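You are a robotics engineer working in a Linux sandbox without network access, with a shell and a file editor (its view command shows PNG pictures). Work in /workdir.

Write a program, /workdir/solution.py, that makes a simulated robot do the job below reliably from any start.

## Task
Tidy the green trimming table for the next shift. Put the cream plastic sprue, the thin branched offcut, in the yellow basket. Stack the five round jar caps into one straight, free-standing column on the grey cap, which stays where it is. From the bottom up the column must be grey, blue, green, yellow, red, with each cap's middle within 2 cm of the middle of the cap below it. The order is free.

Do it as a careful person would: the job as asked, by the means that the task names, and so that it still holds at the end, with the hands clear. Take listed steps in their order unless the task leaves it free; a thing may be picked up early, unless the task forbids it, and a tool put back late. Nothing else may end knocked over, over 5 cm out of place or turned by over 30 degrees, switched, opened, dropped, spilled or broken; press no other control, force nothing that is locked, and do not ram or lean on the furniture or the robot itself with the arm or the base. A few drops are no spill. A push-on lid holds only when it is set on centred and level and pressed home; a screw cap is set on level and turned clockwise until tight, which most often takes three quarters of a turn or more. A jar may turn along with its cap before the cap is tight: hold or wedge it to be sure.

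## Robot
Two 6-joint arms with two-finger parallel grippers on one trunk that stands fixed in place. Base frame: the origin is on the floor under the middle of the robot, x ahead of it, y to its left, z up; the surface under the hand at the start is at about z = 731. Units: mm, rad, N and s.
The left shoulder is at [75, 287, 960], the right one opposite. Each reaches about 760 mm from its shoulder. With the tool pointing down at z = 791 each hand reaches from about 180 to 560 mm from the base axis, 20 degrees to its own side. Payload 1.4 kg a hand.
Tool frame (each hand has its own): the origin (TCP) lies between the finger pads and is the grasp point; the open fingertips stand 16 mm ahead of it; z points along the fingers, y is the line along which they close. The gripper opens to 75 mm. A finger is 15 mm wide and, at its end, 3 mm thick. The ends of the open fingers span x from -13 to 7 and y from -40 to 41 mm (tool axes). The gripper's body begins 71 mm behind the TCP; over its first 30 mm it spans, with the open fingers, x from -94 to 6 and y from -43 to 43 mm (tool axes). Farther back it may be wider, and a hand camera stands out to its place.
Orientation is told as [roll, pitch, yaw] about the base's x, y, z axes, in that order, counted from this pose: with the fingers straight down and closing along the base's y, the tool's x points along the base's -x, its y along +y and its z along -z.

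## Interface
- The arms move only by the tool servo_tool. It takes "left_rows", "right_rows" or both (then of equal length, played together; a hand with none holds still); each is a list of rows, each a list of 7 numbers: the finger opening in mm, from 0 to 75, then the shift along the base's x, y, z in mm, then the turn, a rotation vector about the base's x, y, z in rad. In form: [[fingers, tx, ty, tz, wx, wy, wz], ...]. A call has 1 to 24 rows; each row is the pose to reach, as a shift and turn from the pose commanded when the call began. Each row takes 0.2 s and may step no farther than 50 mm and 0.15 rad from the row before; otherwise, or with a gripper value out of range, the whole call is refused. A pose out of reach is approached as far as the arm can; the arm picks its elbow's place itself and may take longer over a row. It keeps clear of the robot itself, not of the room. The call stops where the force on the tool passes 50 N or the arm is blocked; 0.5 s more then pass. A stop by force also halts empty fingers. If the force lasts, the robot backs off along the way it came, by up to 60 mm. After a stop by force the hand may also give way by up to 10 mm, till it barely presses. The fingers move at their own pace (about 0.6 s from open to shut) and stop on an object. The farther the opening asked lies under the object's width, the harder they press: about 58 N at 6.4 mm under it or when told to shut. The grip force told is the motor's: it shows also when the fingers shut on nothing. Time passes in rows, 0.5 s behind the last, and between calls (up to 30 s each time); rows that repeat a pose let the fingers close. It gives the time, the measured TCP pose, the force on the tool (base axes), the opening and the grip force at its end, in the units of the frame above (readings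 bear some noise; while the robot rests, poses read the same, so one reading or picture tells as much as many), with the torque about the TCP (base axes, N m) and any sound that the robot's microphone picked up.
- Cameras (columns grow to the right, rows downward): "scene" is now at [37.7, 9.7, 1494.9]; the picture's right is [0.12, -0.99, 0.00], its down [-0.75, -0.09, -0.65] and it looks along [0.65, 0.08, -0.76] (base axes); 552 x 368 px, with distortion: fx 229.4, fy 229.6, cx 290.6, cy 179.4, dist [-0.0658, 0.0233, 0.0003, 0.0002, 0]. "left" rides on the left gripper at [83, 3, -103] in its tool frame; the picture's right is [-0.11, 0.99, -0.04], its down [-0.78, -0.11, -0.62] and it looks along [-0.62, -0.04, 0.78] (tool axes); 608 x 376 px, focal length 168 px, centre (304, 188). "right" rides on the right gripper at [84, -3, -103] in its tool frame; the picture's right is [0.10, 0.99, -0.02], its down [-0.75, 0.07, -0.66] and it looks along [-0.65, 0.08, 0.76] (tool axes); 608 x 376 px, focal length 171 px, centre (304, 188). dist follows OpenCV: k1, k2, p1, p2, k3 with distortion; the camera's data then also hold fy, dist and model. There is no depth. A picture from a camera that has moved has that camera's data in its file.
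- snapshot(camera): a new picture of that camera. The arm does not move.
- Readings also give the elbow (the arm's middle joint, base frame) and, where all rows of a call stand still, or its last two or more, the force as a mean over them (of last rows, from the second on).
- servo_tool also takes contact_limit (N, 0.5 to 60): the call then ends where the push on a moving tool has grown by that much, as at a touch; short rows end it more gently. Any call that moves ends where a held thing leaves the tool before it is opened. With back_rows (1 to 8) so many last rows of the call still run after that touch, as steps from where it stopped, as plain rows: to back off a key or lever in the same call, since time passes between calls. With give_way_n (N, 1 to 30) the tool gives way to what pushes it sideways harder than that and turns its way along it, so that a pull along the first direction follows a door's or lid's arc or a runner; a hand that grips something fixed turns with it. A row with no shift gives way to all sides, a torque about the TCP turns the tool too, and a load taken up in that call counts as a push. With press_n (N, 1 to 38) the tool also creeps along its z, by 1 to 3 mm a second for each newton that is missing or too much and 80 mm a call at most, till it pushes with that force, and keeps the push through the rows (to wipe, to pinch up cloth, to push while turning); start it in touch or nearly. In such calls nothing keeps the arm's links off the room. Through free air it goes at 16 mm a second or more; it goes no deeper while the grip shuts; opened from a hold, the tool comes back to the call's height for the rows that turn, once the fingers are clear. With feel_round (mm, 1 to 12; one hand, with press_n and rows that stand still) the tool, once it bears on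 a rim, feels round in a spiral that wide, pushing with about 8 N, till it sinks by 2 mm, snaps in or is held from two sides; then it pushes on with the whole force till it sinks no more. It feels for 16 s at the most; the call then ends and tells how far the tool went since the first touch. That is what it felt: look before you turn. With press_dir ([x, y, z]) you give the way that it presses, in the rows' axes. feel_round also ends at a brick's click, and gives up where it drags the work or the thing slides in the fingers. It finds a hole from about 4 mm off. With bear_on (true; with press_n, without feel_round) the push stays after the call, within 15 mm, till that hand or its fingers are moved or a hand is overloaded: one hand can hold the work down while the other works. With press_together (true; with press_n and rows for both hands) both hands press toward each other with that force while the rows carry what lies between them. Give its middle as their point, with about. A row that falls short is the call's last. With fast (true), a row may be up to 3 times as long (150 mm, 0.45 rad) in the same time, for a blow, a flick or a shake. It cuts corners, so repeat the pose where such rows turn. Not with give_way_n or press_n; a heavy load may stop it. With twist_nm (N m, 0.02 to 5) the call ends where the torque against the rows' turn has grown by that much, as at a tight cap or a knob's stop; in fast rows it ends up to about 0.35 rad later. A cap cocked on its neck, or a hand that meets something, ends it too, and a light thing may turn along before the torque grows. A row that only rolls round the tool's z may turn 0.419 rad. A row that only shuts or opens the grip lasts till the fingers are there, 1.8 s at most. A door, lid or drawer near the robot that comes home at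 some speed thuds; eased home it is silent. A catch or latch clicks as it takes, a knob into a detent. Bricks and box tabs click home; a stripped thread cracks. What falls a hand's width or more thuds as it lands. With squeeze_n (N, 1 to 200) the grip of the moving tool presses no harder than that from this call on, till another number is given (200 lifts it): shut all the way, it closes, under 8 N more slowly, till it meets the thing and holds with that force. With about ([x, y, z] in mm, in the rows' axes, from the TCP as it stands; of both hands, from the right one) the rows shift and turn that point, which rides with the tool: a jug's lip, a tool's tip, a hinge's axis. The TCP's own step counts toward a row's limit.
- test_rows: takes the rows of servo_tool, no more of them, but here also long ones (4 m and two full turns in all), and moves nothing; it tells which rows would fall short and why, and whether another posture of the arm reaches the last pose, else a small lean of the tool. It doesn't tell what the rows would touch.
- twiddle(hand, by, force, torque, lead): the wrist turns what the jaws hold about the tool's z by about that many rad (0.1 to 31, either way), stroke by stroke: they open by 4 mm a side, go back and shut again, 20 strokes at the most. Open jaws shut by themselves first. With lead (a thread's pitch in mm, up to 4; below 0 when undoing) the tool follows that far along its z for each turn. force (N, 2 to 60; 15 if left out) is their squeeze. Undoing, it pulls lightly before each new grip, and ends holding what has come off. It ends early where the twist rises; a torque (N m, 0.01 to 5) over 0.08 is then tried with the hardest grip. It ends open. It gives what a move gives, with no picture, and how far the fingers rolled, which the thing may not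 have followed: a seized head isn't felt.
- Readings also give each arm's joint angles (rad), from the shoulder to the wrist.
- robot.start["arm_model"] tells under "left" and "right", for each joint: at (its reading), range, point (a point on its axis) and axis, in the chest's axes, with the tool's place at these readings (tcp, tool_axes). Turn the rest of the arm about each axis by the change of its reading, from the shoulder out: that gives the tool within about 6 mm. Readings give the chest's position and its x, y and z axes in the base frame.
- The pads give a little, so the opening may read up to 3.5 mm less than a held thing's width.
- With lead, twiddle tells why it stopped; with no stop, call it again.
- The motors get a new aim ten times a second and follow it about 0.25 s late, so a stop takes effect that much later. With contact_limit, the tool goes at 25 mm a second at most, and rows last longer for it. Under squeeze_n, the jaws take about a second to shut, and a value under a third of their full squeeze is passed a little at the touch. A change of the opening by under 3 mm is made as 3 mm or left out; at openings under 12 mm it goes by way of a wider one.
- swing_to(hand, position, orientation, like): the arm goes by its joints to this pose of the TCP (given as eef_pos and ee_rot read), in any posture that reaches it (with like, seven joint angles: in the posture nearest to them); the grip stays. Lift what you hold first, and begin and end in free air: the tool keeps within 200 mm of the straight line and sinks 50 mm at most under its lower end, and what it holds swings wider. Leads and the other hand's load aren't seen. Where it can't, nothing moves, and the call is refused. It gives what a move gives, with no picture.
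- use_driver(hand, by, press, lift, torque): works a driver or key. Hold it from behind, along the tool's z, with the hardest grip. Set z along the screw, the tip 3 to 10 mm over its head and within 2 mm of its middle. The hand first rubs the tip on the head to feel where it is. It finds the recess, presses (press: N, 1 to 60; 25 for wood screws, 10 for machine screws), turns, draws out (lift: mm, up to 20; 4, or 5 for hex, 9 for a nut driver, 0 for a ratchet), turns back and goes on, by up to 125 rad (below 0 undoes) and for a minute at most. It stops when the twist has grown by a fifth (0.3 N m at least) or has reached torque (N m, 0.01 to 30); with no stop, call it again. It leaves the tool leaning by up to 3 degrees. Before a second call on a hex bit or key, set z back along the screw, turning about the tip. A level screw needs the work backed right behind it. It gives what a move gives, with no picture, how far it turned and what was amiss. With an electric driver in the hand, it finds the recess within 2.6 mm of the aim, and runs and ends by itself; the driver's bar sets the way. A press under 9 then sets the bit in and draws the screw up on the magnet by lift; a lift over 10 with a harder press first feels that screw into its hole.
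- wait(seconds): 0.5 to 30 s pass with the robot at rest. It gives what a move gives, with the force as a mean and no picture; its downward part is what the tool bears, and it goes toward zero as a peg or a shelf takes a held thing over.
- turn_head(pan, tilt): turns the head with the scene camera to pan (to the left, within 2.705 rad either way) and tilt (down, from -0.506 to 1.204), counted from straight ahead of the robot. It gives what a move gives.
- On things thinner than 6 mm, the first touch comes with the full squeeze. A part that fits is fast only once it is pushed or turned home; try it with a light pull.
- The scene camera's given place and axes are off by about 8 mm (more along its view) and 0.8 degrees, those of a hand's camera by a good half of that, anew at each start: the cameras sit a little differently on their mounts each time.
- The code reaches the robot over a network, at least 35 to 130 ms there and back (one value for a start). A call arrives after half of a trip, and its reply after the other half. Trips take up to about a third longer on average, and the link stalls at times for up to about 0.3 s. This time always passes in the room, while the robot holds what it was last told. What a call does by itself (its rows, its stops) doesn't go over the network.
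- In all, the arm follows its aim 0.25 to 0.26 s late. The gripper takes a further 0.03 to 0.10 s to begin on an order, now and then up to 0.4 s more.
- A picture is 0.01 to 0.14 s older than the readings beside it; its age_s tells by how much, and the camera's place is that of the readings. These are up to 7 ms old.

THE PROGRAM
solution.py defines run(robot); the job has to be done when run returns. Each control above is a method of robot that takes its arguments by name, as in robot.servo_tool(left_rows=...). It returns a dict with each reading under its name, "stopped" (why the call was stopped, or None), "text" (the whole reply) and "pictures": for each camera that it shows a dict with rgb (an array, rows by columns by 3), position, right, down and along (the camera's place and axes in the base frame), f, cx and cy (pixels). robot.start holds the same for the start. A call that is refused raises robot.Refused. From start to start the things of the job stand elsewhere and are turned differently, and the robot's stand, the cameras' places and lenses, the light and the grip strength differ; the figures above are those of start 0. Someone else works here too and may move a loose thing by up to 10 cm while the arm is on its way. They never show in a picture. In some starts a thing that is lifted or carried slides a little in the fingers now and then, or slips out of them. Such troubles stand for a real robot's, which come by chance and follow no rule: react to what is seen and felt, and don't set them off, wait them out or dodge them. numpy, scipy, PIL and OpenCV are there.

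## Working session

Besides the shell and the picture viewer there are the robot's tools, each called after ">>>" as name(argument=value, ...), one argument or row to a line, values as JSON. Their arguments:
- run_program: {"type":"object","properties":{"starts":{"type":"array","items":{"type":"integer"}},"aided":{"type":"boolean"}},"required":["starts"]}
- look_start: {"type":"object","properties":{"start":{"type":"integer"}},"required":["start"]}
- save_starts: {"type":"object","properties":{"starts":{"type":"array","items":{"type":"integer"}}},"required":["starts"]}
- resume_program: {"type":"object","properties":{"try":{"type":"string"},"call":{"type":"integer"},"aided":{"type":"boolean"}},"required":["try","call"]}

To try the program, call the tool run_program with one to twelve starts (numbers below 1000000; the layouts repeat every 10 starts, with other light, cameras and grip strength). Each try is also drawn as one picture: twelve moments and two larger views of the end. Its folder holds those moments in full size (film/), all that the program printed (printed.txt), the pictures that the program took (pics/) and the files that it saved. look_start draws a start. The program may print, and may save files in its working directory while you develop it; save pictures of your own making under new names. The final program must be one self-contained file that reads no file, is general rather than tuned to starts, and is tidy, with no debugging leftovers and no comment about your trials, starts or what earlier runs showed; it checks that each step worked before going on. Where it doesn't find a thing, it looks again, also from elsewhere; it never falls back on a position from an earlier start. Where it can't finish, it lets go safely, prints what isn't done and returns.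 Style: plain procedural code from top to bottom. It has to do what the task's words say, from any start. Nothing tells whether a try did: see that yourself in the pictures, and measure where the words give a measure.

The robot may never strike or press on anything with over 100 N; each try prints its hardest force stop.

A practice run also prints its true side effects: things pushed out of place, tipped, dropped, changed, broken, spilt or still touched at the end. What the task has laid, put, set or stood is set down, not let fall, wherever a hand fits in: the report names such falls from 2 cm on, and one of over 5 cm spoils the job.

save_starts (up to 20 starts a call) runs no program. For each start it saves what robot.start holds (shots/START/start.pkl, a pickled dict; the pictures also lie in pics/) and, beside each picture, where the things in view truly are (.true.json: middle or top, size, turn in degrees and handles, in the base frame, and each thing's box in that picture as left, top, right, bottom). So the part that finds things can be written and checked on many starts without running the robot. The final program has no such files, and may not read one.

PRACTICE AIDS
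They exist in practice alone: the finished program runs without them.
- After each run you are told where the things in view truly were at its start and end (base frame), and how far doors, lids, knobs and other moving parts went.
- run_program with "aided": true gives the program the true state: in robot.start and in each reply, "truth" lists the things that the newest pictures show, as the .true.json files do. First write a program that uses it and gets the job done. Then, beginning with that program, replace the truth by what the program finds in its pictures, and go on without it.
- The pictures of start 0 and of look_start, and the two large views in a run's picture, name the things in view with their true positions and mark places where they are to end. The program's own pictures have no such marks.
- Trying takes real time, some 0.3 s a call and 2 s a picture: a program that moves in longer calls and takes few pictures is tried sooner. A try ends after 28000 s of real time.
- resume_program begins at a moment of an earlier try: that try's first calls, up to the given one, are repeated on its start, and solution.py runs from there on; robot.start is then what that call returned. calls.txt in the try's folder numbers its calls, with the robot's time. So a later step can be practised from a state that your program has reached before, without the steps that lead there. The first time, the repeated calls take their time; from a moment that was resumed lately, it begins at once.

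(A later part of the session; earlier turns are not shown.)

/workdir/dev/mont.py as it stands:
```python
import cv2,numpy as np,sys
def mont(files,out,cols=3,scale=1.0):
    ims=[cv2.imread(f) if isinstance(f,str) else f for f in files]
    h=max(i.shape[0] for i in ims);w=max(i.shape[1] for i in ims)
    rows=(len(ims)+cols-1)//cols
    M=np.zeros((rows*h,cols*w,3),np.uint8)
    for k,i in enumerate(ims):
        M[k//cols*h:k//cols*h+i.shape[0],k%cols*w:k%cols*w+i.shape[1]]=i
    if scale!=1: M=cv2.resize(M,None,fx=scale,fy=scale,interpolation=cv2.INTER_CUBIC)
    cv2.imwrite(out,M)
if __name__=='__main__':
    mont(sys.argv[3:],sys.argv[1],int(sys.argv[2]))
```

View /workdir/dev/m1.png

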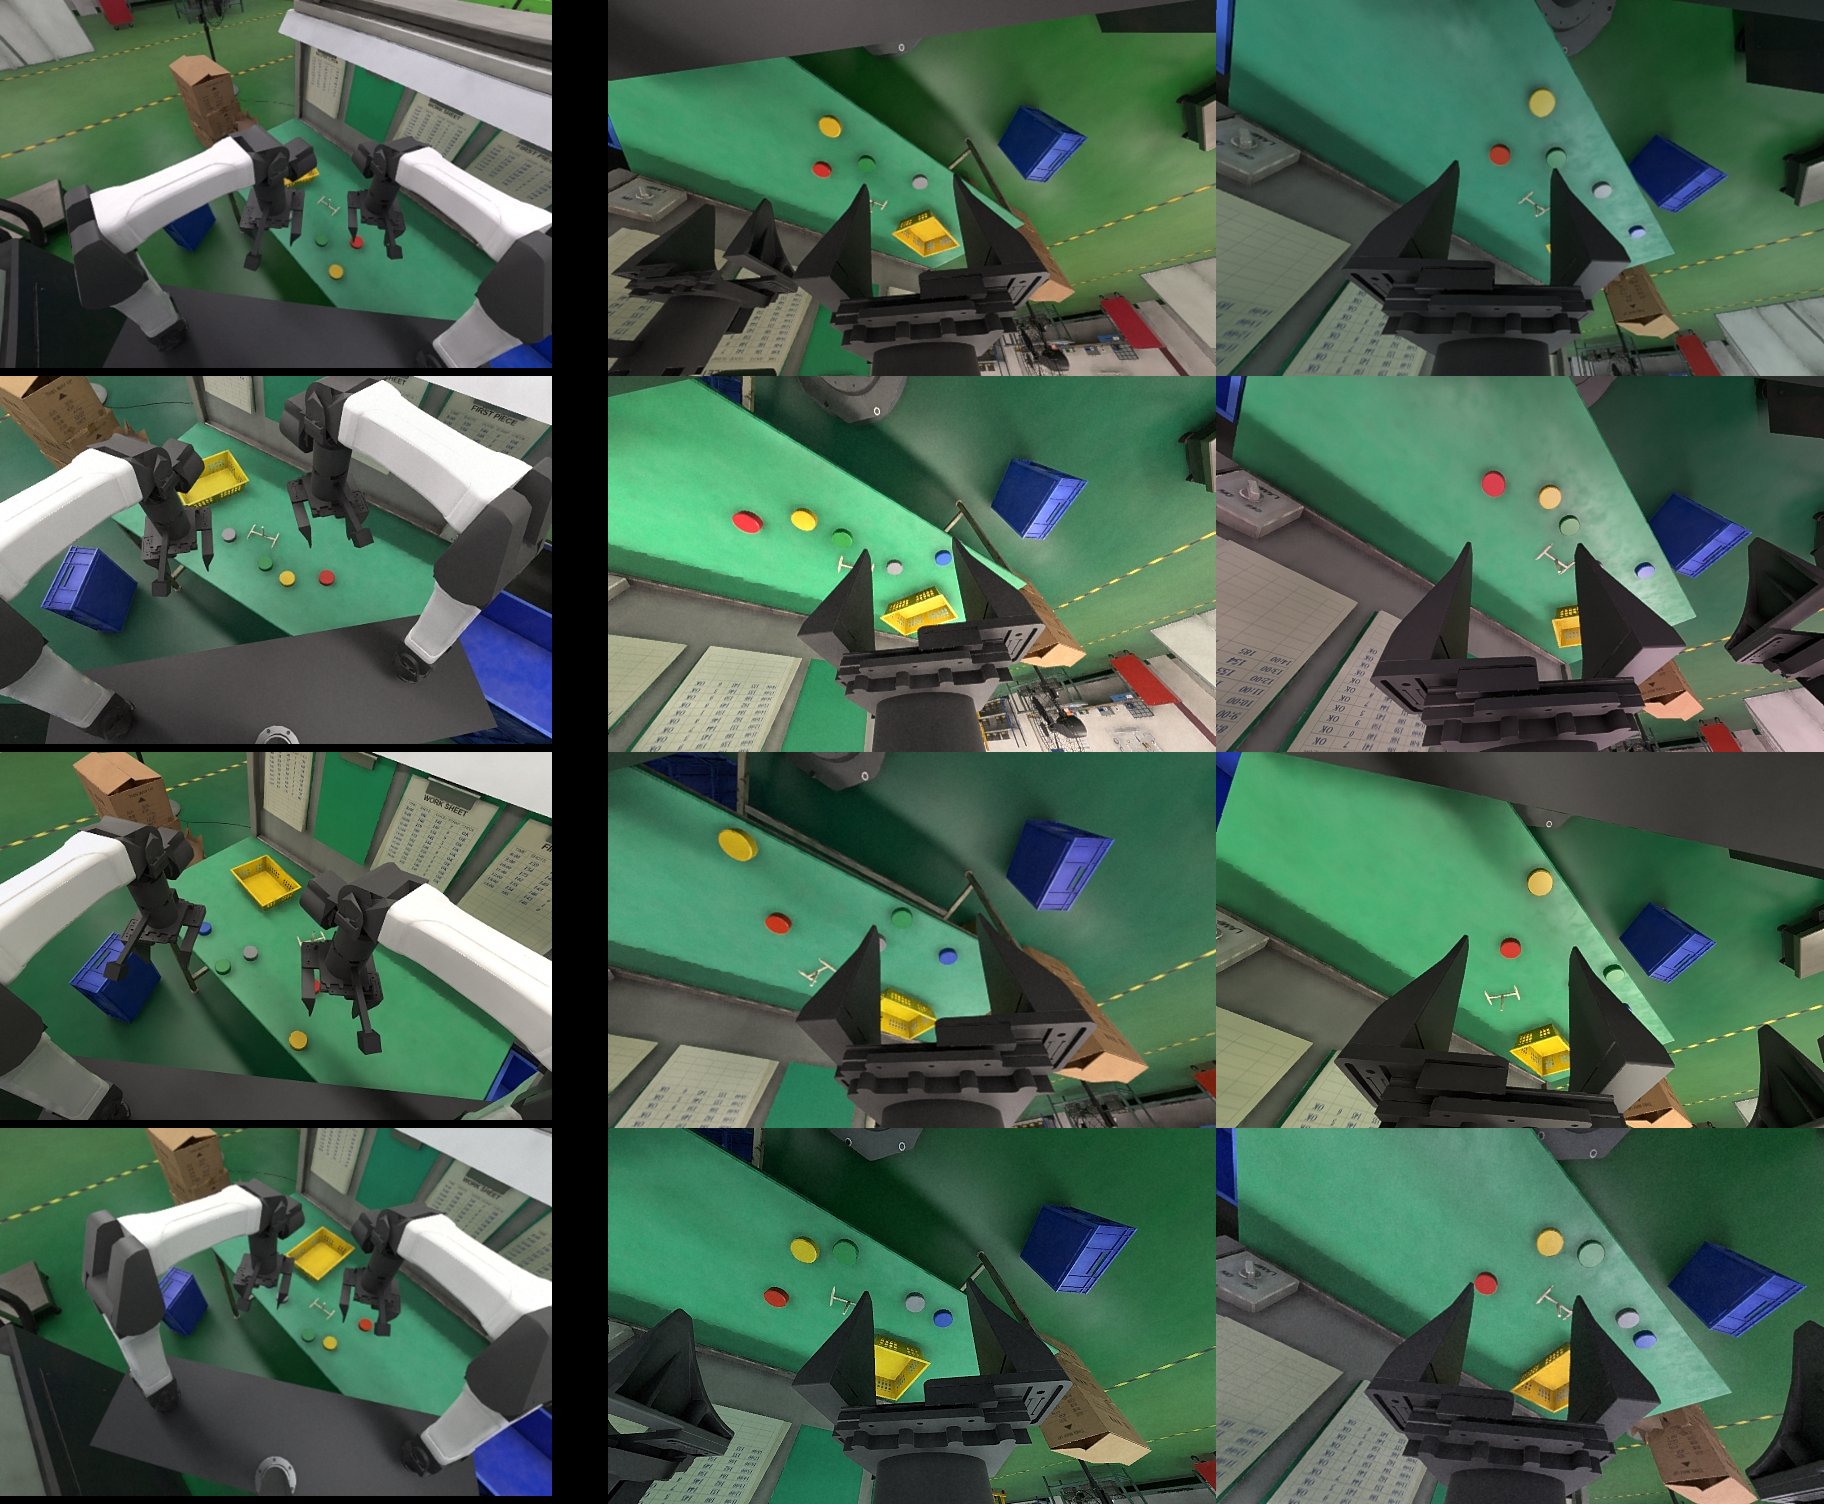

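View /workdir/dev/m2.png

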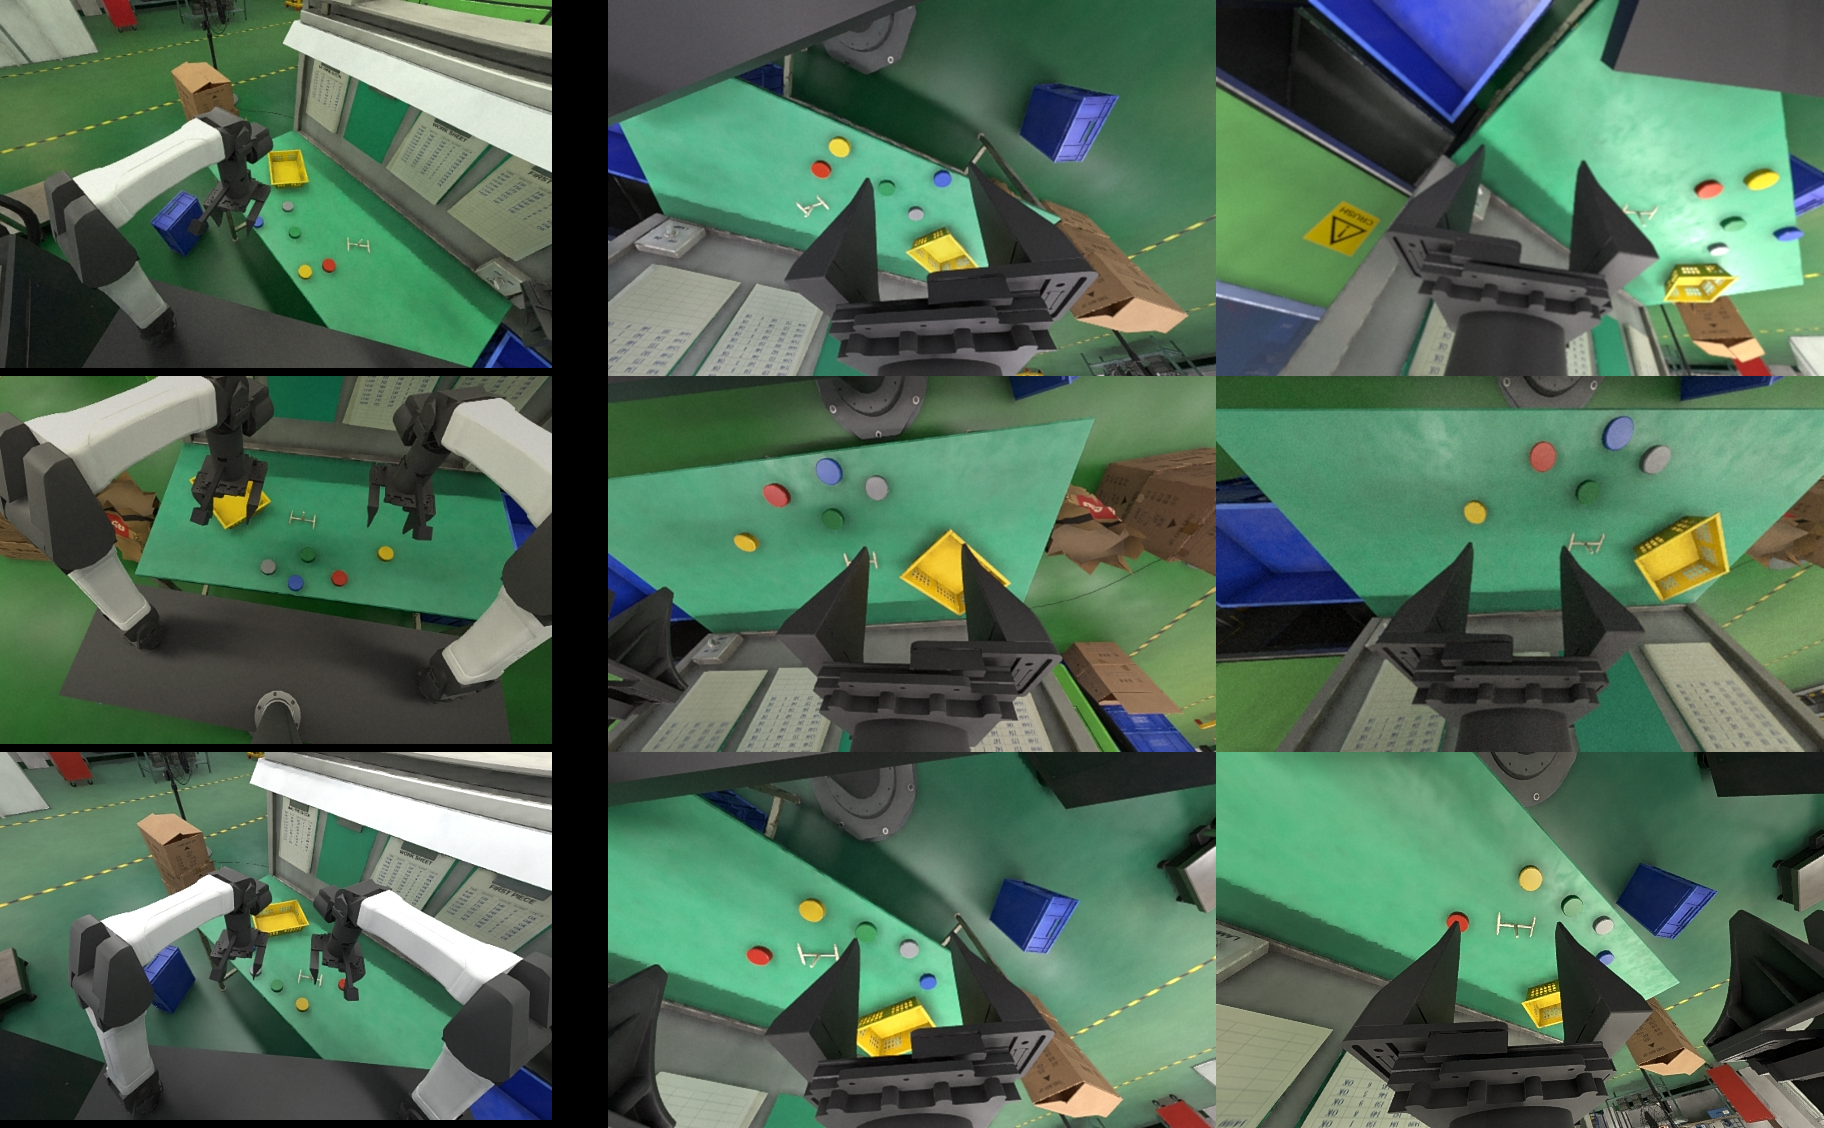

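View /workdir/dev/m3.png

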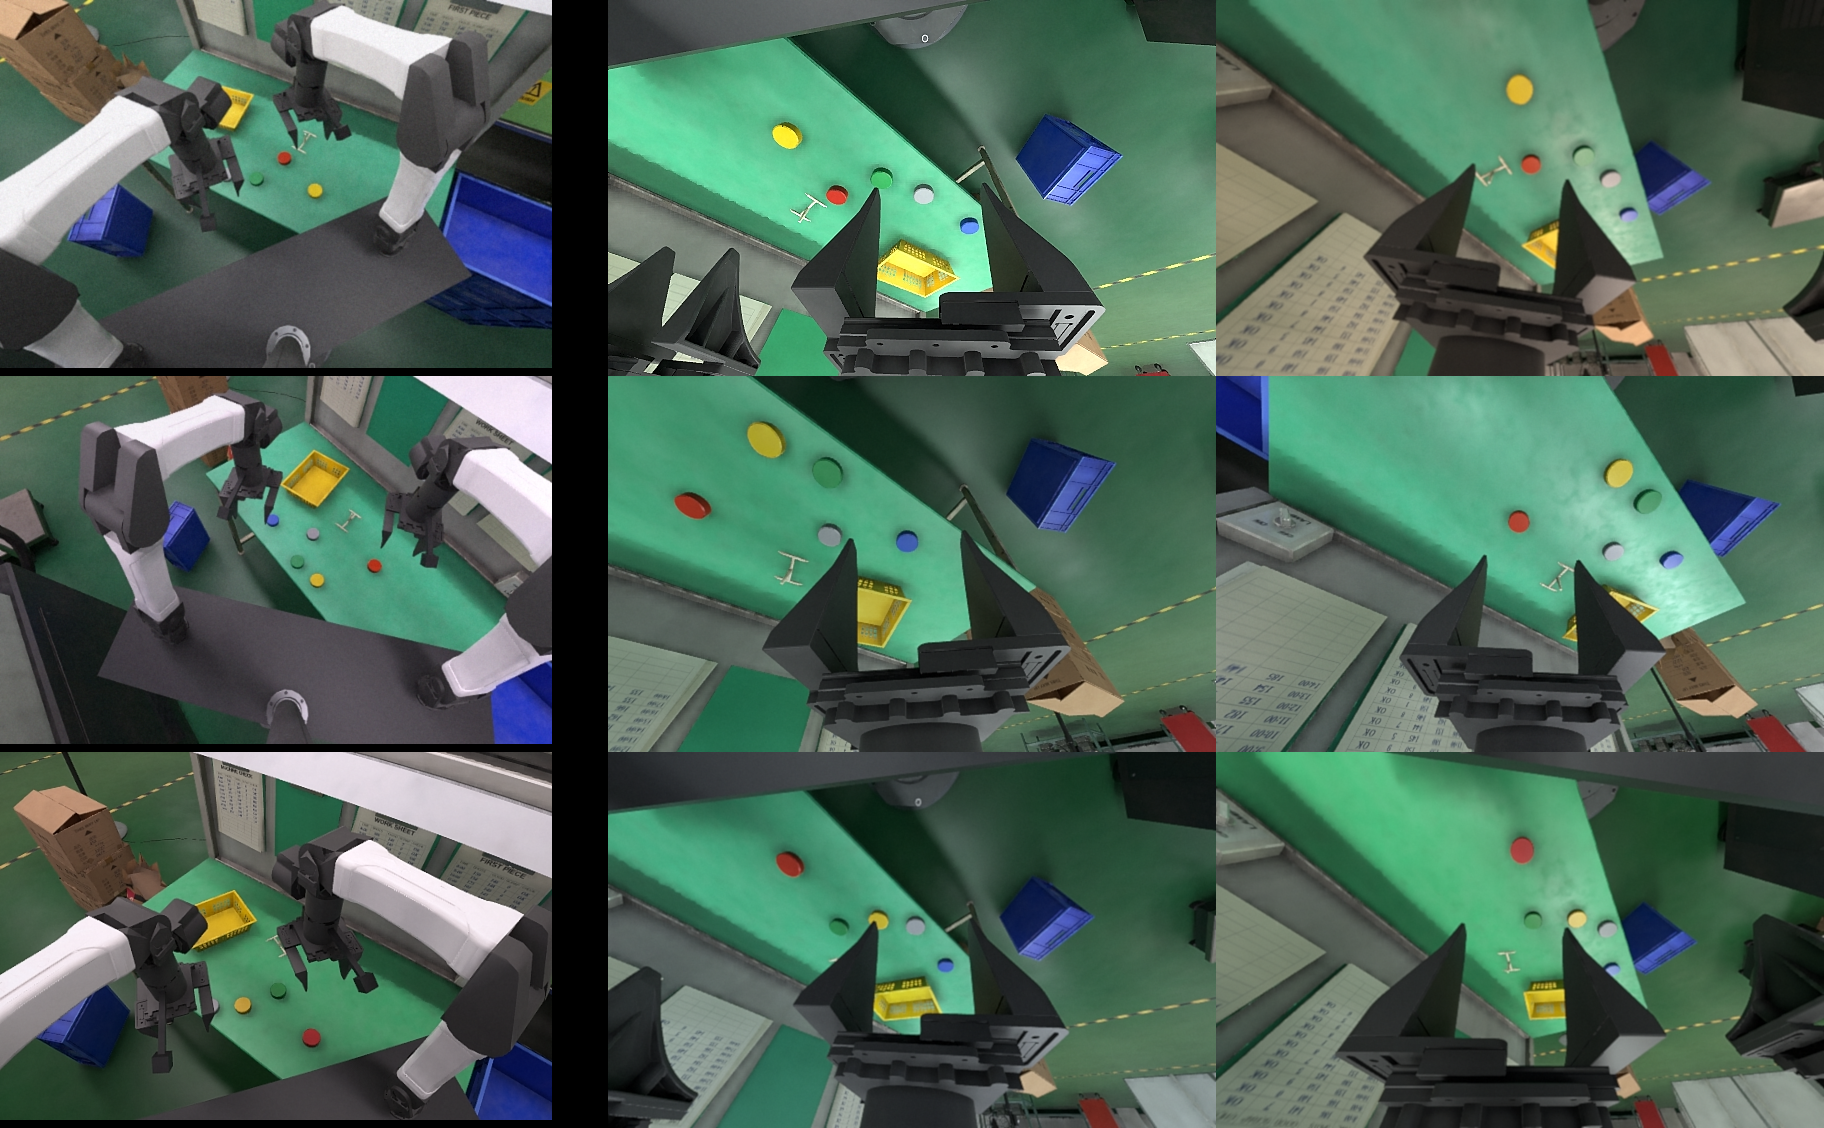

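```bash
cd /workdir; cat > dev/truth.py <<'E'
import json,glob,pickle,numpy as np
def truth(s):
    T={}
    for c in ('scene','left','right'):
        for t in json.load(open(f'/workdir/shots/{s}/pics/000_{c}.true.json'))['things']:
            T[(t['name'],tuple(t['centre']))]=t
    return list(T.values())
if __name__=='__main__':
  for s in range(20):
    d=pickle.load(open(f'/workdir/shots/{s}/start.pkl','rb'))
    print('start',s,d['left_eef_pos'],d['left_ee_rot'],d['right_eef_pos'],d['right_ee_rot'],d['chest position'],d['head pan, tilt'],[(round(p['f']),p['rgb'].shape,p.get('model')) for p in d['pictures'].values()],d['pictures']['scene']['position'])
    for t in truth(s): print('   ',{k:v for k,v in t.items() if k!='box'})
E
python3 dev/truth.py | sed "s/'name': //; s/'centre'//; s/\.0//g; s/'foot_top_z'//"
```

```text
start 0 [257.7, 87.7, 1024.2] [009, 005, -004] [297.1, -150.4, 980.6] [007, -001, 003] [-0, -0, 960.1] [0.115, 0.864] [(229, (368, 552, 3), 'radial'), (171, (376, 608, 3), None), (168, (376, 608, 3), None)] [  37.7    9.7 1494.9]
    {'sprue', : [558, -78, 754], 'size': [82, 48, 46], 'yaw': 54, 'tilt': 0, : [731, 777]}
    {'runner basket', : [734, 93, 760], 'size': [227, 170, 59], 'yaw': -153, 'tilt': 0, : [731, 789]}
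    {'jar closure', : [644, 265, 739], 'size': [46, 46, 17], 'yaw': -88, 'tilt': 0, : [731, 748]}
    {'jar closure', : [485, 84, 739], 'size': [46, 46, 17], 'yaw': 20, 'tilt': 0, : [731, 748]}
    {'jar closure', : [404, -54, 739], 'size': [46, 46, 17], 'yaw': 145, 'tilt': 0, : [731, 748]}
    {'jar closure', : [294, -106, 739], 'size': [46, 46, 17], 'yaw': 61, 'tilt': 0, : [731, 748]}
    {'jar closure', : [408, -180, 739], 'size': [46, 46, 17], 'yaw': -119, 'tilt': 0, : [731, 748]}
start 1 [307, 129.2, 970.3] [-006, 0, -002] [297, -151.4, 1027.5] [01, -005, 0] [-0.2, -0, 959.8] [-0.182, 1.1] [(280, (368, 552, 3), 'radial'), (196, (376, 608, 3), None), (166, (376, 608, 3), None)] [  20.8  -12.3 1476.8]
    {'sprue', : [523, -43, 745], 'size': [91, 53, 51], 'yaw': 58, 'tilt': 0, : [720, 771]}
    {'runner basket', : [749, 110, 749], 'size': [226, 169, 58], 'yaw': 110, 'tilt': 0, : [720, 779]}
    {'jar closure', : [533, 204, 729], 'size': [46, 46, 17], 'yaw': 27, 'tilt': 0, : [720, 737]}
    {'jar closure', : [539, 65, 729], 'size': [46, 46, 17], 'yaw': -7, 'tilt': 0, : [720, 737]}
    {'jar closure', : [419, -35, 729], 'size': [46, 46, 17], 'yaw': 4, 'tilt': 0, : [720, 737]}
    {'jar closure', : [358, -92, 729], 'size': [46, 46, 17], 'yaw': -110, 'tilt': 0, : [720, 737]}
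    {'jar closure', : [343, -207, 729], 'size': [46, 46, 17], 'yaw': -59, 'tilt': 0, : [720, 737]}
    {'work sheet clipboard', : [666, -370, 1018], 'size': [214, 12, 328], 'yaw': -133, 'tilt': 0, : [855, 1182]}
    {'first piece clipboard', : [495, -555, 1018], 'size': [214, 12, 328], 'yaw': -133, 'tilt': 0, : [855, 1182]}
start 2 [317.6, 235, 1015.6] [003, 0, 0] [255.9, -92, 1015.9] [-011, 005, 004] [0.1, -0.1, 960] [096, 0.929] [(285, (368, 552, 3), 'radial'), (194, (376, 608, 3), None), (196, (376, 608, 3), None)] [  33.8    7.7 1489.4]
    {'sprue', : [579, -69, 794], 'size': [85, 49, 49], 'yaw': -68, 'tilt': 0, : [770, 818]}
    {'runner basket', : [791, 105, 797], 'size': [212, 158, 55], 'yaw': 40, 'tilt': 0, : [770, 825]}
    {'jar closure', : [584, 273, 779], 'size': [45, 45, 18], 'yaw': -165, 'tilt': 0, : [770, 788]}
    {'jar closure', : [508, 114, 779], 'size': [45, 45, 18], 'yaw': 110, 'tilt': 0, : [770, 788]}
    {'jar closure', : [453, 185, 779], 'size': [45, 45, 18], 'yaw': -64, 'tilt': 0, : [770, 788]}
    {'jar closure', : [267, -41, 779], 'size': [45, 45, 18], 'yaw': -37, 'tilt': 0, : [770, 788]}
    {'jar closure', : [417, -70, 779], 'size': [45, 45, 18], 'yaw': 158, 'tilt': 0, : [770, 788]}
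start 3 [314.4, 109.7, 972.2] [-01, -002, -004] [313, -115, 972.6] [012, -003, 0] [0.1, -0.1, 959.9] [0.223, 172] [(237, (368, 552, 3), 'radial'), (199, (376, 608, 3), None), (193, (376, 608, 3), None)] [  22.3   15.5 1478.8]
    {'sprue', : [474, -56, 744], 'size': [80, 46, 45], 'yaw': 61, 'tilt': 0, : [722, 767]}
    {'runner basket', : [695, -11, 751], 'size': [224, 167, 58], 'yaw': -33, 'tilt': 0, : [722, 780]}
    {'jar closure', : [542, 157, 731], 'size': [46, 46, 17], 'yaw': 75, 'tilt': 0, : [722, 739]}
    {'jar closure', : [487, 95, 731], 'size': [46, 46, 17], 'yaw': 72, 'tilt': 0, : [722, 739]}
    {'jar closure', : [358, -21, 731], 'size': [46, 46, 17], 'yaw': 161, 'tilt': 0, : [722, 739]}
    {'jar closure', : [346, -96, 731], 'size': [46, 46, 17], 'yaw': -21, 'tilt': 0, : [722, 739]}
    {'jar closure', : [441, -209, 731], 'size': [46, 46, 17], 'yaw': -49, 'tilt': 0, : [722, 739]}
start 4 [287.7, 169.6, 1032.3] [-007, -002, 002] [213, -503.4, 977.8] [0, -004, -002] [-0, 0, 959.9] [0.246, 0.888] [(227, (368, 552, 3), 'radial'), (188, (376, 608, 3), None), (182, (376, 608, 3), None)] [  34.2   20.2 1492.8]
    {'sprue', : [482, -199, 756], 'size': [79, 46, 46], 'yaw': -84, 'tilt': 0, : [733, 779]}
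    {'runner basket', : [775, 137, 761], 'size': [213, 159, 55], 'yaw': 20, 'tilt': 0, : [733, 788]}
    {'jar closure', : [484, 189, 742], 'size': [46, 46, 17], 'yaw': -70, 'tilt': 0, : [733, 750]}
    {'jar closure', : [585, 90, 742], 'size': [46, 46, 17], 'yaw': 147, 'tilt': 0, : [733, 750]}
    {'jar closure', : [474, 40, 742], 'size': [46, 46, 17], 'yaw': -143, 'tilt': 0, : [733, 750]}
    {'jar closure', : [334, -23, 742], 'size': [46, 46, 17], 'yaw': 116, 'tilt': 0, : [733, 750]}
    {'jar closure', : [376, -99, 742], 'size': [46, 46, 17], 'yaw': 53, 'tilt': 0, : [733, 750]}
    {'table two lamp switch', : [426, -613, 792], 'handles': [[422, -609, 792]], 'moves': 'turns', 'axis': [0.76, -0.65, 0], 'pivot': [435, -621, 792], 'now': 0, 'shut_open': [0, 90]}
    {'first piece clipboard', : [538, -546, 1030], 'size': [213, 12, 326], 'yaw': -131, 'tilt': 0, : [867, 1193]}
start 5 [299.9, 148.6, 991.7] [-002, -009, -003] [351.9, -175.8, 960.4] [009, 003, 004] [-0.1, 0.1, 959.9] [0.155, 1.133] [(275, (368, 552, 3), 'radial'), (166, (376, 608, 3), None), (178, (376, 608, 3), None)] [  18.5   10.1 1474.6]
    {'sprue', : [486, 7, 734], 'size': [81, 47, 45], 'yaw': -91, 'tilt': 0, : [712, 757]}
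    {'runner basket', : [522, 247, 740], 'size': [222, 166, 57], 'yaw': 45, 'tilt': 0, : [712, 769]}
    {'jar closure', : [270, 1, 720], 'size': [45, 45, 17], 'yaw': -175, 'tilt': 0, : [712, 729]}
    {'jar closure', : [306, 86, 720], 'size': [45, 45, 17], 'yaw': -26, 'tilt': 0, : [712, 729]}
    {'jar closure', : [363, -24, 720], 'size': [45, 45, 17], 'yaw': 37, 'tilt': 0, : [712, 729]}
    {'jar closure', : [404, -253, 720], 'size': [45, 45, 17], 'yaw': 112, 'tilt': 0, : [712, 729]}
    {'jar closure', : [305, -122, 720], 'size': [45, 45, 17], 'yaw': 2, 'tilt': 0, : [712, 729]}
    {'work sheet clipboard', : [780, -189, 1005], 'size': [211, 12, 322], 'yaw': -89, 'tilt': 0, : [844, 1166]}
start 6 [313.7, 112.4, 993.7] [-012, -003, -002] [310.1, -119.5, 992.8] [007, 004, 004] [-0.1, -0.1, 960.1] [082, 0.84] [(218, (368, 552, 3), 'radial'), (177, (376, 608, 3), None), (177, (376, 608, 3), None)] [  39.3    7.1 1496.9]
    {'sprue', : [458, -98, 765], 'size': [87, 50, 47], 'yaw': -100, 'tilt': 0, : [742, 789]}
    {'runner basket', : [731, 45, 772], 'size': [231, 172, 60], 'yaw': -71, 'tilt': 0, : [742, 802]}
    {'jar closure', : [583, 153, 751], 'size': [46, 46, 18], 'yaw': -32, 'tilt': 0, : [742, 760]}
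    {'jar closure', : [470, 116, 751], 'size': [46, 46, 18], 'yaw': -144, 'tilt': 0, : [742, 760]}
    {'jar closure', : [413, 28, 751], 'size': [46, 46, 18], 'yaw': -145, 'tilt': 0, : [742, 760]}
    {'jar closure', : [347, -66, 751], 'size': [46, 46, 18], 'yaw': -62, 'tilt': 0, : [742, 760]}
    {'jar closure', : [437, -225, 751], 'size': [46, 46, 18], 'yaw': -178, 'tilt': 0, : [742, 760]}
start 7 [272, 28, 977.1] [002, -007, -003] [326.3, -221.4, 977.2] [007, -002, 002] [0, 0.1, 959.9] [-0.408, 1.117] [(268, (368, 552, 3), 'radial'), (170, (376, 608, 3), None), (204, (376, 608, 3), None)] [  15.1  -26.5 1475.6]
    {'sprue', : [478, -283, 754], 'size': [81, 47, 46], 'yaw': 125, 'tilt': 0, : [731, 778]}
    {'runner basket', : [717, -58, 758], 'size': [210, 157, 54], 'yaw': -134, 'tilt': 0, : [731, 785]}
    {'jar closure', : [570, 99, 740], 'size': [45, 45, 17], 'yaw': -160, 'tilt': 0, : [731, 749]}
    {'jar closure', : [458, -2, 740], 'size': [45, 45, 17], 'yaw': 90, 'tilt': 0, : [731, 749]}
    {'jar closure', : [408, -84, 740], 'size': [45, 45, 17], 'yaw': 169, 'tilt': 0, : [731, 749]}
    {'jar closure', : [296, -233, 740], 'size': [45, 45, 17], 'yaw': -37, 'tilt': 0, : [731, 749]}
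    {'jar closure', : [442, -193, 740], 'size': [45, 45, 17], 'yaw': 172, 'tilt': 0, : [731, 749]}
    {'work sheet clipboard', : [599, -493, 1030], 'size': [208, 12, 329], 'yaw': -141, 'tilt': 1, : [866, 1195]}
    {'first piece clipboard', : [410, -648, 1031], 'size': [208, 12, 329], 'yaw': -141, 'tilt': 1, : [866, 1195]}
start 8 [351.5, 182.1, 951] [0, -009, 0] [350.4, -179.5, 949.9] [007, 003, 002] [0, 0, 960] [0.222, 1.141] [(257, (368, 552, 3), 'radial'), (176, (376, 608, 3), None), (208, (376, 608, 3), None)] [  17.    14.1 1474.1]
    {'sprue', : [564, -86, 726], 'size': [85, 49, 47], 'yaw': 150, 'tilt': 0, : [702, 750]}
    {'runner basket', : [692, 63, 731], 'size': [217, 162, 56], 'yaw': 156, 'tilt': 0, : [702, 759]}
    {'jar closure', : [501, 178, 711], 'size': [44, 44, 17], 'yaw': 76, 'tilt': 0, : [702, 719]}
    {'jar closure', : [478, 30, 711], 'size': [44, 44, 17], 'yaw': -39, 'tilt': 0, : [702, 719]}
    {'jar closure', : [364, 59, 711], 'size': [44, 44, 17], 'yaw': 46, 'tilt': 0, : [702, 719]}
    {'jar closure', : [315, -15, 711], 'size': [44, 44, 17], 'yaw': 103, 'tilt': 0, : [702, 719]}
    {'jar closure', : [408, -189, 711], 'size': [44, 44, 17], 'yaw': -108, 'tilt': 0, : [702, 719]}
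    {'work sheet clipboard', : [648, -347, 989], 'size': [206, 12, 315], 'yaw': -129, 'tilt': 0, : [832, 1147]}
    {'first piece clipboard', : [494, -534, 989], 'size': [206, 12, 315], 'yaw': -129, 'tilt': 0, : [832, 1147]}
start 9 [261.8, 75, 981.1] [-009, 002, -005] [274.9, -189.6, 1019.9] [007, -004, -004] [-0.1, 0.1, 960.1] [-0.269, 0.927] [(294, (368, 552, 3), 'radial'), (169, (376, 608, 3), None), (175, (376, 608, 3), None)] [  31.5  -21.3 1489.7]
    {'sprue', : [583, -203, 753], 'size': [81, 47, 45], 'yaw': 16, 'tilt': 0, : [731, 776]}
    {'runner basket', : [709, -16, 760], 'size': [227, 169, 59], 'yaw': 105, 'tilt': 0, : [731, 790]}
    {'jar closure', : [565, 119, 740], 'size': [46, 46, 17], 'yaw': 112, 'tilt': 0, : [731, 748]}
    {'jar closure', : [422, 42, 740], 'size': [46, 46, 17], 'yaw': 64, 'tilt': 0, : [731, 748]}
    {'jar closure', : [422, -152, 740], 'size': [46, 46, 17], 'yaw': 124, 'tilt': 0, : [731, 748]}
    {'jar closure', : [402, -45, 740], 'size': [46, 46, 17], 'yaw': 56, 'tilt': 0, : [731, 748]}
    {'jar closure', : [266, -198, 740], 'size': [46, 46, 17], 'yaw': 168, 'tilt': 0, : [731, 748]}
    {'work sheet clipboard', : [584, -482, 1031], 'size': [216, 12, 329], 'yaw': -142, 'tilt': 0, : [866, 1195]}
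start 10 [298.4, 142.6, 1016.4] [0, 014, -005] [307.4, -131.9, 980.9] [0, -007, 004] [-0.1, -0, 960] [0.319, 1.11] [(233, (368, 552, 3), 'radial'), (197, (376, 608, 3), None), (210, (376, 608, 3), None)] [  17.7   21.1 1476.1]
    {'sprue', : [558, -78, 754], 'size': [82, 48, 46], 'yaw': 54, 'tilt': 0, : [731, 777]}
    {'runner basket', : [734, 93, 760], 'size': [227, 170, 59], 'yaw': -153, 'tilt': 0, : [731, 789]}
    {'jar closure', : [644, 265, 739], 'size': [46, 46, 17], 'yaw': -88, 'tilt': 0, : [731, 748]}
    {'jar closure', : [485, 84, 739], 'size': [46, 46, 17], 'yaw': 20, 'tilt': 0, : [731, 748]}
    {'jar closure', : [404, -54, 739], 'size': [46, 46, 17], 'yaw': 145, 'tilt': 0, : [731, 748]}
    {'jar closure', : [294, -106, 739], 'size': [46, 46, 17], 'yaw': 61, 'tilt': 0, : [731, 748]}
    {'jar closure', : [408, -180, 739], 'size': [46, 46, 17], 'yaw': -119, 'tilt': 0, : [731, 748]}
start 11 [304.9, 133.5, 970.3] [-005, 0, -002] [258.9, -84.9, 1017.1] [012, -003, 0] [0.1, 0, 960] [-065, 0.939] [(279, (368, 552, 3), 'radial'), (202, (376, 608, 3), None), (180, (376, 608, 3), None)] [  33.4   -5.2 1488.8]
    {'sprue', : [523, -43, 745], 'size': [91, 53, 51], 'yaw': 58, 'tilt': 0, : [720, 771]}
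    {'runner basket', : [749, 110, 749], 'size': [226, 169, 58], 'yaw': 110, 'tilt': 0, : [720, 779]}
    {'jar closure', : [533, 204, 729], 'size': [46, 46, 17], 'yaw': 27, 'tilt': 0, : [720, 737]}
    {'jar closure', : [539, 65, 729], 'size': [46, 46, 17], 'yaw': -7, 'tilt': 0, : [720, 737]}
    {'jar closure', : [419, -35, 729], 'size': [46, 46, 17], 'yaw': 4, 'tilt': 0, : [720, 737]}
    {'jar closure', : [358, -92, 729], 'size': [46, 46, 17], 'yaw': -110, 'tilt': 0, : [720, 737]}
    {'jar closure', : [343, -207, 729], 'size': [46, 46, 17], 'yaw': -59, 'tilt': 0, : [720, 737]}
start 12 [292.5, 160.8, 1015.5] [0, -002, -004] [264.3, -68.8, 1015] [-012, -002, 003] [-0, 0.1, 960] [0.356, 168] [(286, (368, 552, 3), 'radial'), (180, (376, 608, 3), None), (200, (376, 608, 3), None)] [  19.9   24.5 1479. ]
    {'sprue', : [579, -69, 794], 'size': [85, 49, 49], 'yaw': -68, 'tilt': 0, : [770, 818]}
    {'runner basket', : [791, 105, 797], 'size': [212, 158, 55], 'yaw': 40, 'tilt': 0, : [770, 825]}
    {'jar closure', : [584, 273, 779], 'size': [45, 45, 18], 'yaw': -165, 'tilt': 0, : [770, 788]}
    {'jar closure', : [508, 114, 779], 'size': [45, 45, 18], 'yaw': 110, 'tilt': 0, : [770, 788]}
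    {'jar closure', : [453, 185, 779], 'size': [45, 45, 18], 'yaw': -64, 'tilt': 0, : [770, 788]}
    {'jar closure', : [267, -41, 779], 'size': [45, 45, 18], 'yaw': -37, 'tilt': 0, : [770, 788]}
    {'jar closure', : [417, -70, 779], 'size': [45, 45, 18], 'yaw': 158, 'tilt': 0, : [770, 788]}
start 13 [319.9, 90.7, 972.3] [-012, 0, -004] [296.9, -152.2, 1014.4] [01, -005, 0] [0, 0, 960.1] [-0.159, 0.862] [(244, (368, 552, 3), 'radial'), (176, (376, 608, 3), None), (183, (376, 608, 3), None)] [  37.3  -13.3 1495.1]
    {'sprue', : [474, -55, 744], 'size': [80, 46, 45], 'yaw': 61, 'tilt': 0, : [722, 767]}
    {'runner basket', : [695, -11, 751], 'size': [224, 167, 58], 'yaw': -33, 'tilt': 0, : [722, 780]}
    {'jar closure', : [542, 157, 731], 'size': [46, 46, 17], 'yaw': 76, 'tilt': 0, : [722, 739]}
    {'jar closure', : [487, 96, 731], 'size': [46, 46, 17], 'yaw': 72, 'tilt': 0, : [722, 739]}
    {'jar closure', : [358, -21, 731], 'size': [46, 46, 17], 'yaw': 161, 'tilt': 0, : [722, 739]}
    {'jar closure', : [346, -95, 731], 'size': [46, 46, 17], 'yaw': -21, 'tilt': 0, : [722, 739]}
    {'jar closure', : [441, -209, 731], 'size': [46, 46, 17], 'yaw': -49, 'tilt': 0, : [722, 739]}
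start 14 [253.9, 98.1, 1021.8] [-007, 001, -002] [210.7, -503, 978.4] [-002, 008, -002] [-0.1, -0.1, 959.9] [-0.309, 0.876] [(260, (368, 552, 3), 'radial'), (174, (376, 608, 3), None), (201, (376, 608, 3), None)] [  33.6  -25.4 1493.8]
    {'sprue', : [483, -199, 756], 'size': [79, 46, 46], 'yaw': -84, 'tilt': 0, : [733, 779]}
    {'runner basket', : [775, 137, 761], 'size': [213, 159, 55], 'yaw': 20, 'tilt': 0, : [733, 788]}
    {'jar closure', : [484, 189, 742], 'size': [46, 46, 17], 'yaw': -70, 'tilt': 0, : [733, 750]}
    {'jar closure', : [585, 91, 742], 'size': [46, 46, 17], 'yaw': 147, 'tilt': 0, : [733, 750]}
    {'jar closure', : [474, 40, 742], 'size': [46, 46, 17], 'yaw': -143, 'tilt': 0, : [733, 750]}
    {'jar closure', : [334, -23, 742], 'size': [46, 46, 17], 'yaw': 116, 'tilt': 0, : [733, 750]}
    {'jar closure', : [376, -99, 742], 'size': [46, 46, 17], 'yaw': 53, 'tilt': 0, : [733, 750]}
    {'table two lamp switch', : [426, -613, 792], 'handles': [[422, -609, 792]], 'moves': 'turns', 'axis': [0.76, -0.65, 0], 'pivot': [436, -621, 792], 'now': 0, 'shut_open': [0, 90]}
    {'first piece clipboard', : [538, -546, 1030], 'size': [213, 12, 326], 'yaw': -131, 'tilt': 0, : [867, 1193]}
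start 15 [315.9, 107.5, 961.6] [-01, -007, -002] [313.2, -110.5, 960.7] [009, 004, 004] [-0, 0.1, 960] [0.262, 175] [(256, (368, 552, 3), 'radial'), (185, (376, 608, 3), None), (174, (376, 608, 3), None)] [  21.5   18.1 1478.6]
    {'sprue', : [486, 7, 734], 'size': [81, 47, 45], 'yaw': -91, 'tilt': 0, : [712, 757]}
    {'runner basket', : [522, 247, 740], 'size': [222, 166, 57], 'yaw': 45, 'tilt': 0, : [712, 769]}
    {'jar closure', : [270, 1, 720], 'size': [45, 45, 17], 'yaw': -175, 'tilt': 0, : [712, 729]}
    {'jar closure', : [306, 86, 720], 'size': [45, 45, 17], 'yaw': -26, 'tilt': 0, : [712, 729]}
    {'jar closure', : [363, -24, 720], 'size': [45, 45, 17], 'yaw': 37, 'tilt': 0, : [712, 729]}
    {'jar closure', : [404, -253, 720], 'size': [45, 45, 17], 'yaw': 112, 'tilt': 0, : [712, 729]}
    {'jar closure', : [305, -122, 720], 'size': [45, 45, 17], 'yaw': 2, 'tilt': 0, : [712, 729]}
start 16 [309.2, 122.8, 993.7] [-011, -002, -002] [301.4, -143.5, 992.8] [-004, -003, 005] [0, 0, 959.9] [-0.162, 0.932] [(285, (368, 552, 3), 'radial'), (191, (376, 608, 3), None), (172, (376, 608, 3), None)] [  33.   -12.9 1489.2]
    {'sprue', : [458, -98, 765], 'size': [87, 50, 47], 'yaw': -100, 'tilt': 0, : [742, 789]}
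    {'runner basket', : [731, 45, 772], 'size': [231, 172, 60], 'yaw': -71, 'tilt': 0, : [742, 802]}
    {'jar closure', : [583, 153, 751], 'size': [46, 46, 18], 'yaw': -32, 'tilt': 0, : [742, 760]}
    {'jar closure', : [470, 116, 751], 'size': [46, 46, 18], 'yaw': -144, 'tilt': 0, : [742, 760]}
    {'jar closure', : [413, 28, 751], 'size': [46, 46, 18], 'yaw': -145, 'tilt': 0, : [742, 760]}
    {'jar closure', : [347, -66, 751], 'size': [46, 46, 18], 'yaw': -62, 'tilt': 0, : [742, 760]}
    {'jar closure', : [437, -224, 751], 'size': [46, 46, 18], 'yaw': -178, 'tilt': 0, : [742, 760]}
start 17 [271.4, 34.9, 976.7] [004, -007, -002] [340.5, -263.5, 977.2] [005, -004, 002] [-0.1, -0.1, 960] [-0.534, 1.129] [(251, (368, 552, 3), 'radial'), (177, (376, 608, 3), None), (189, (376, 608, 3), None)] [  10.4  -33.3 1474.9]
    {'sprue', : [478, -283, 754], 'size': [81, 47, 46], 'yaw': 125, 'tilt': 0, : [731, 778]}
    {'runner basket', : [717, -58, 758], 'size': [210, 157, 54], 'yaw': -134, 'tilt': 0, : [731, 785]}
    {'jar closure', : [570, 99, 740], 'size': [45, 45, 17], 'yaw': -160, 'tilt': 0, : [731, 749]}
    {'jar closure', : [458, -2, 740], 'size': [45, 45, 17], 'yaw': 90, 'tilt': 0, : [731, 749]}
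    {'jar closure', : [408, -84, 740], 'size': [45, 45, 17], 'yaw': 169, 'tilt': 0, : [731, 749]}
    {'jar closure', : [296, -233, 740], 'size': [45, 45, 17], 'yaw': -37, 'tilt': 0, : [731, 749]}
    {'jar closure', : [442, -193, 740], 'size': [45, 45, 17], 'yaw': 172, 'tilt': 0, : [731, 749]}
    {'work sheet clipboard', : [599, -493, 1030], 'size': [208, 12, 329], 'yaw': -141, 'tilt': 1, : [866, 1195]}
    {'first piece clipboard', : [410, -648, 1031], 'size': [208, 12, 329], 'yaw': -141, 'tilt': 1, : [866, 1195]}
start 18 [310.3, 120.8, 988.1] [-009, -002, -003] [314.7, -110.2, 977.9] [-005, -002, 005] [0.1, 0.1, 960.1] [-0.414, 0.922] [(230, (368, 552, 3), 'radial'), (190, (376, 608, 3), None), (205, (376, 608, 3), None)] [  27.9  -32.4 1490.1]
    {'sprue', : [564, -85, 726], 'size': [85, 49, 47], 'yaw': 150, 'tilt': 0, : [702, 750]}
    {'runner basket', : [692, 64, 731], 'size': [217, 162, 56], 'yaw': 156, 'tilt': 0, : [702, 759]}
    {'jar closure', : [501, 178, 711], 'size': [44, 44, 17], 'yaw': 76, 'tilt': 0, : [702, 719]}
    {'jar closure', : [478, 30, 711], 'size': [44, 44, 17], 'yaw': -39, 'tilt': 0, : [702, 719]}
    {'jar closure', : [364, 60, 711], 'size': [44, 44, 17], 'yaw': 46, 'tilt': 0, : [702, 719]}
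    {'jar closure', : [315, -14, 711], 'size': [44, 44, 17], 'yaw': 103, 'tilt': 0, : [702, 719]}
    {'jar closure', : [408, -189, 711], 'size': [44, 44, 17], 'yaw': -108, 'tilt': 0, : [702, 719]}
    {'work sheet clipboard', : [648, -347, 989], 'size': [206, 12, 315], 'yaw': -129, 'tilt': 0, : [832, 1147]}
start 19 [259.2, 82.2, 1019] [-007, 002, -005] [292.9, -160.7, 980.9] [009, -003, -003] [0, -0.1, 960] [-0.279, 125] [(272, (368, 552, 3), 'radial'), (175, (376, 608, 3), None), (173, (376, 608, 3), None)] [  24.7  -20.3 1482.1]
    {'sprue', : [583, -203, 753], 'size': [81, 47, 45], 'yaw': 16, 'tilt': 0, : [731, 776]}
    {'runner basket', : [709, -16, 760], 'size': [227, 169, 59], 'yaw': 105, 'tilt': 0, : [731, 790]}
    {'jar closure', : [565, 119, 740], 'size': [46, 46, 17], 'yaw': 112, 'tilt': 0, : [731, 748]}
    {'jar closure', : [422, 42, 740], 'size': [46, 46, 17], 'yaw': 64, 'tilt': 0, : [731, 748]}
    {'jar closure', : [422, -152, 740], 'size': [46, 46, 17], 'yaw': 124, 'tilt': 0, : [731, 748]}
    {'jar closure', : [402, -45, 740], 'size': [46, 46, 17], 'yaw': 56, 'tilt': 0, : [731, 748]}
    {'jar closure', : [266, -198, 740], 'size': [46, 46, 17], 'yaw': 168, 'tilt': 0, : [731, 748]}
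    {'work sheet clipboard', : [584, -482, 1031], 'size': [216, 12, 329], 'yaw': -142, 'tilt': 0, : [866, 1195]}
```

```bash
cd /workdir; cat > dev/crop.py <<'E'
import json,cv2,sys,numpy as np
from mont import mont
name=sys.argv[1]; R=int(sys.argv[2]); ims=[]
for s in range(20):
    for c in ('scene','left','right'):
        for t in json.load(open(f'/workdir/shots/{s}/pics/000_{c}.true.json'))['things']:
            if t['name']==name and 'box' in t:
                b=t['box']; im=cv2.imread(f'/workdir/shots/{s}/pics/000_{c}.png')
                if max(b[2]-b[0],b[3]-b[1])<R*1.1: continue
                cr=cv2.getRectSubPix(im,(2*R,2*R),((b[0]+b[2])//2+.5,(b[1]+b[3])//2+.5))
                cr=cv2.resize(cr,(240,240),interpolation=cv2.INTER_CUBIC)
                cv2.putText(cr,f'{s}{c[0]} {t["yaw"]}',(3,15),0,.5,(0,0,0),1); ims.append(cr)
mont(ims[:24],'/workdir/dev/c.png',6)
E
cd dev; python3 crop.py sprue 28
```

```text
(no output)
```

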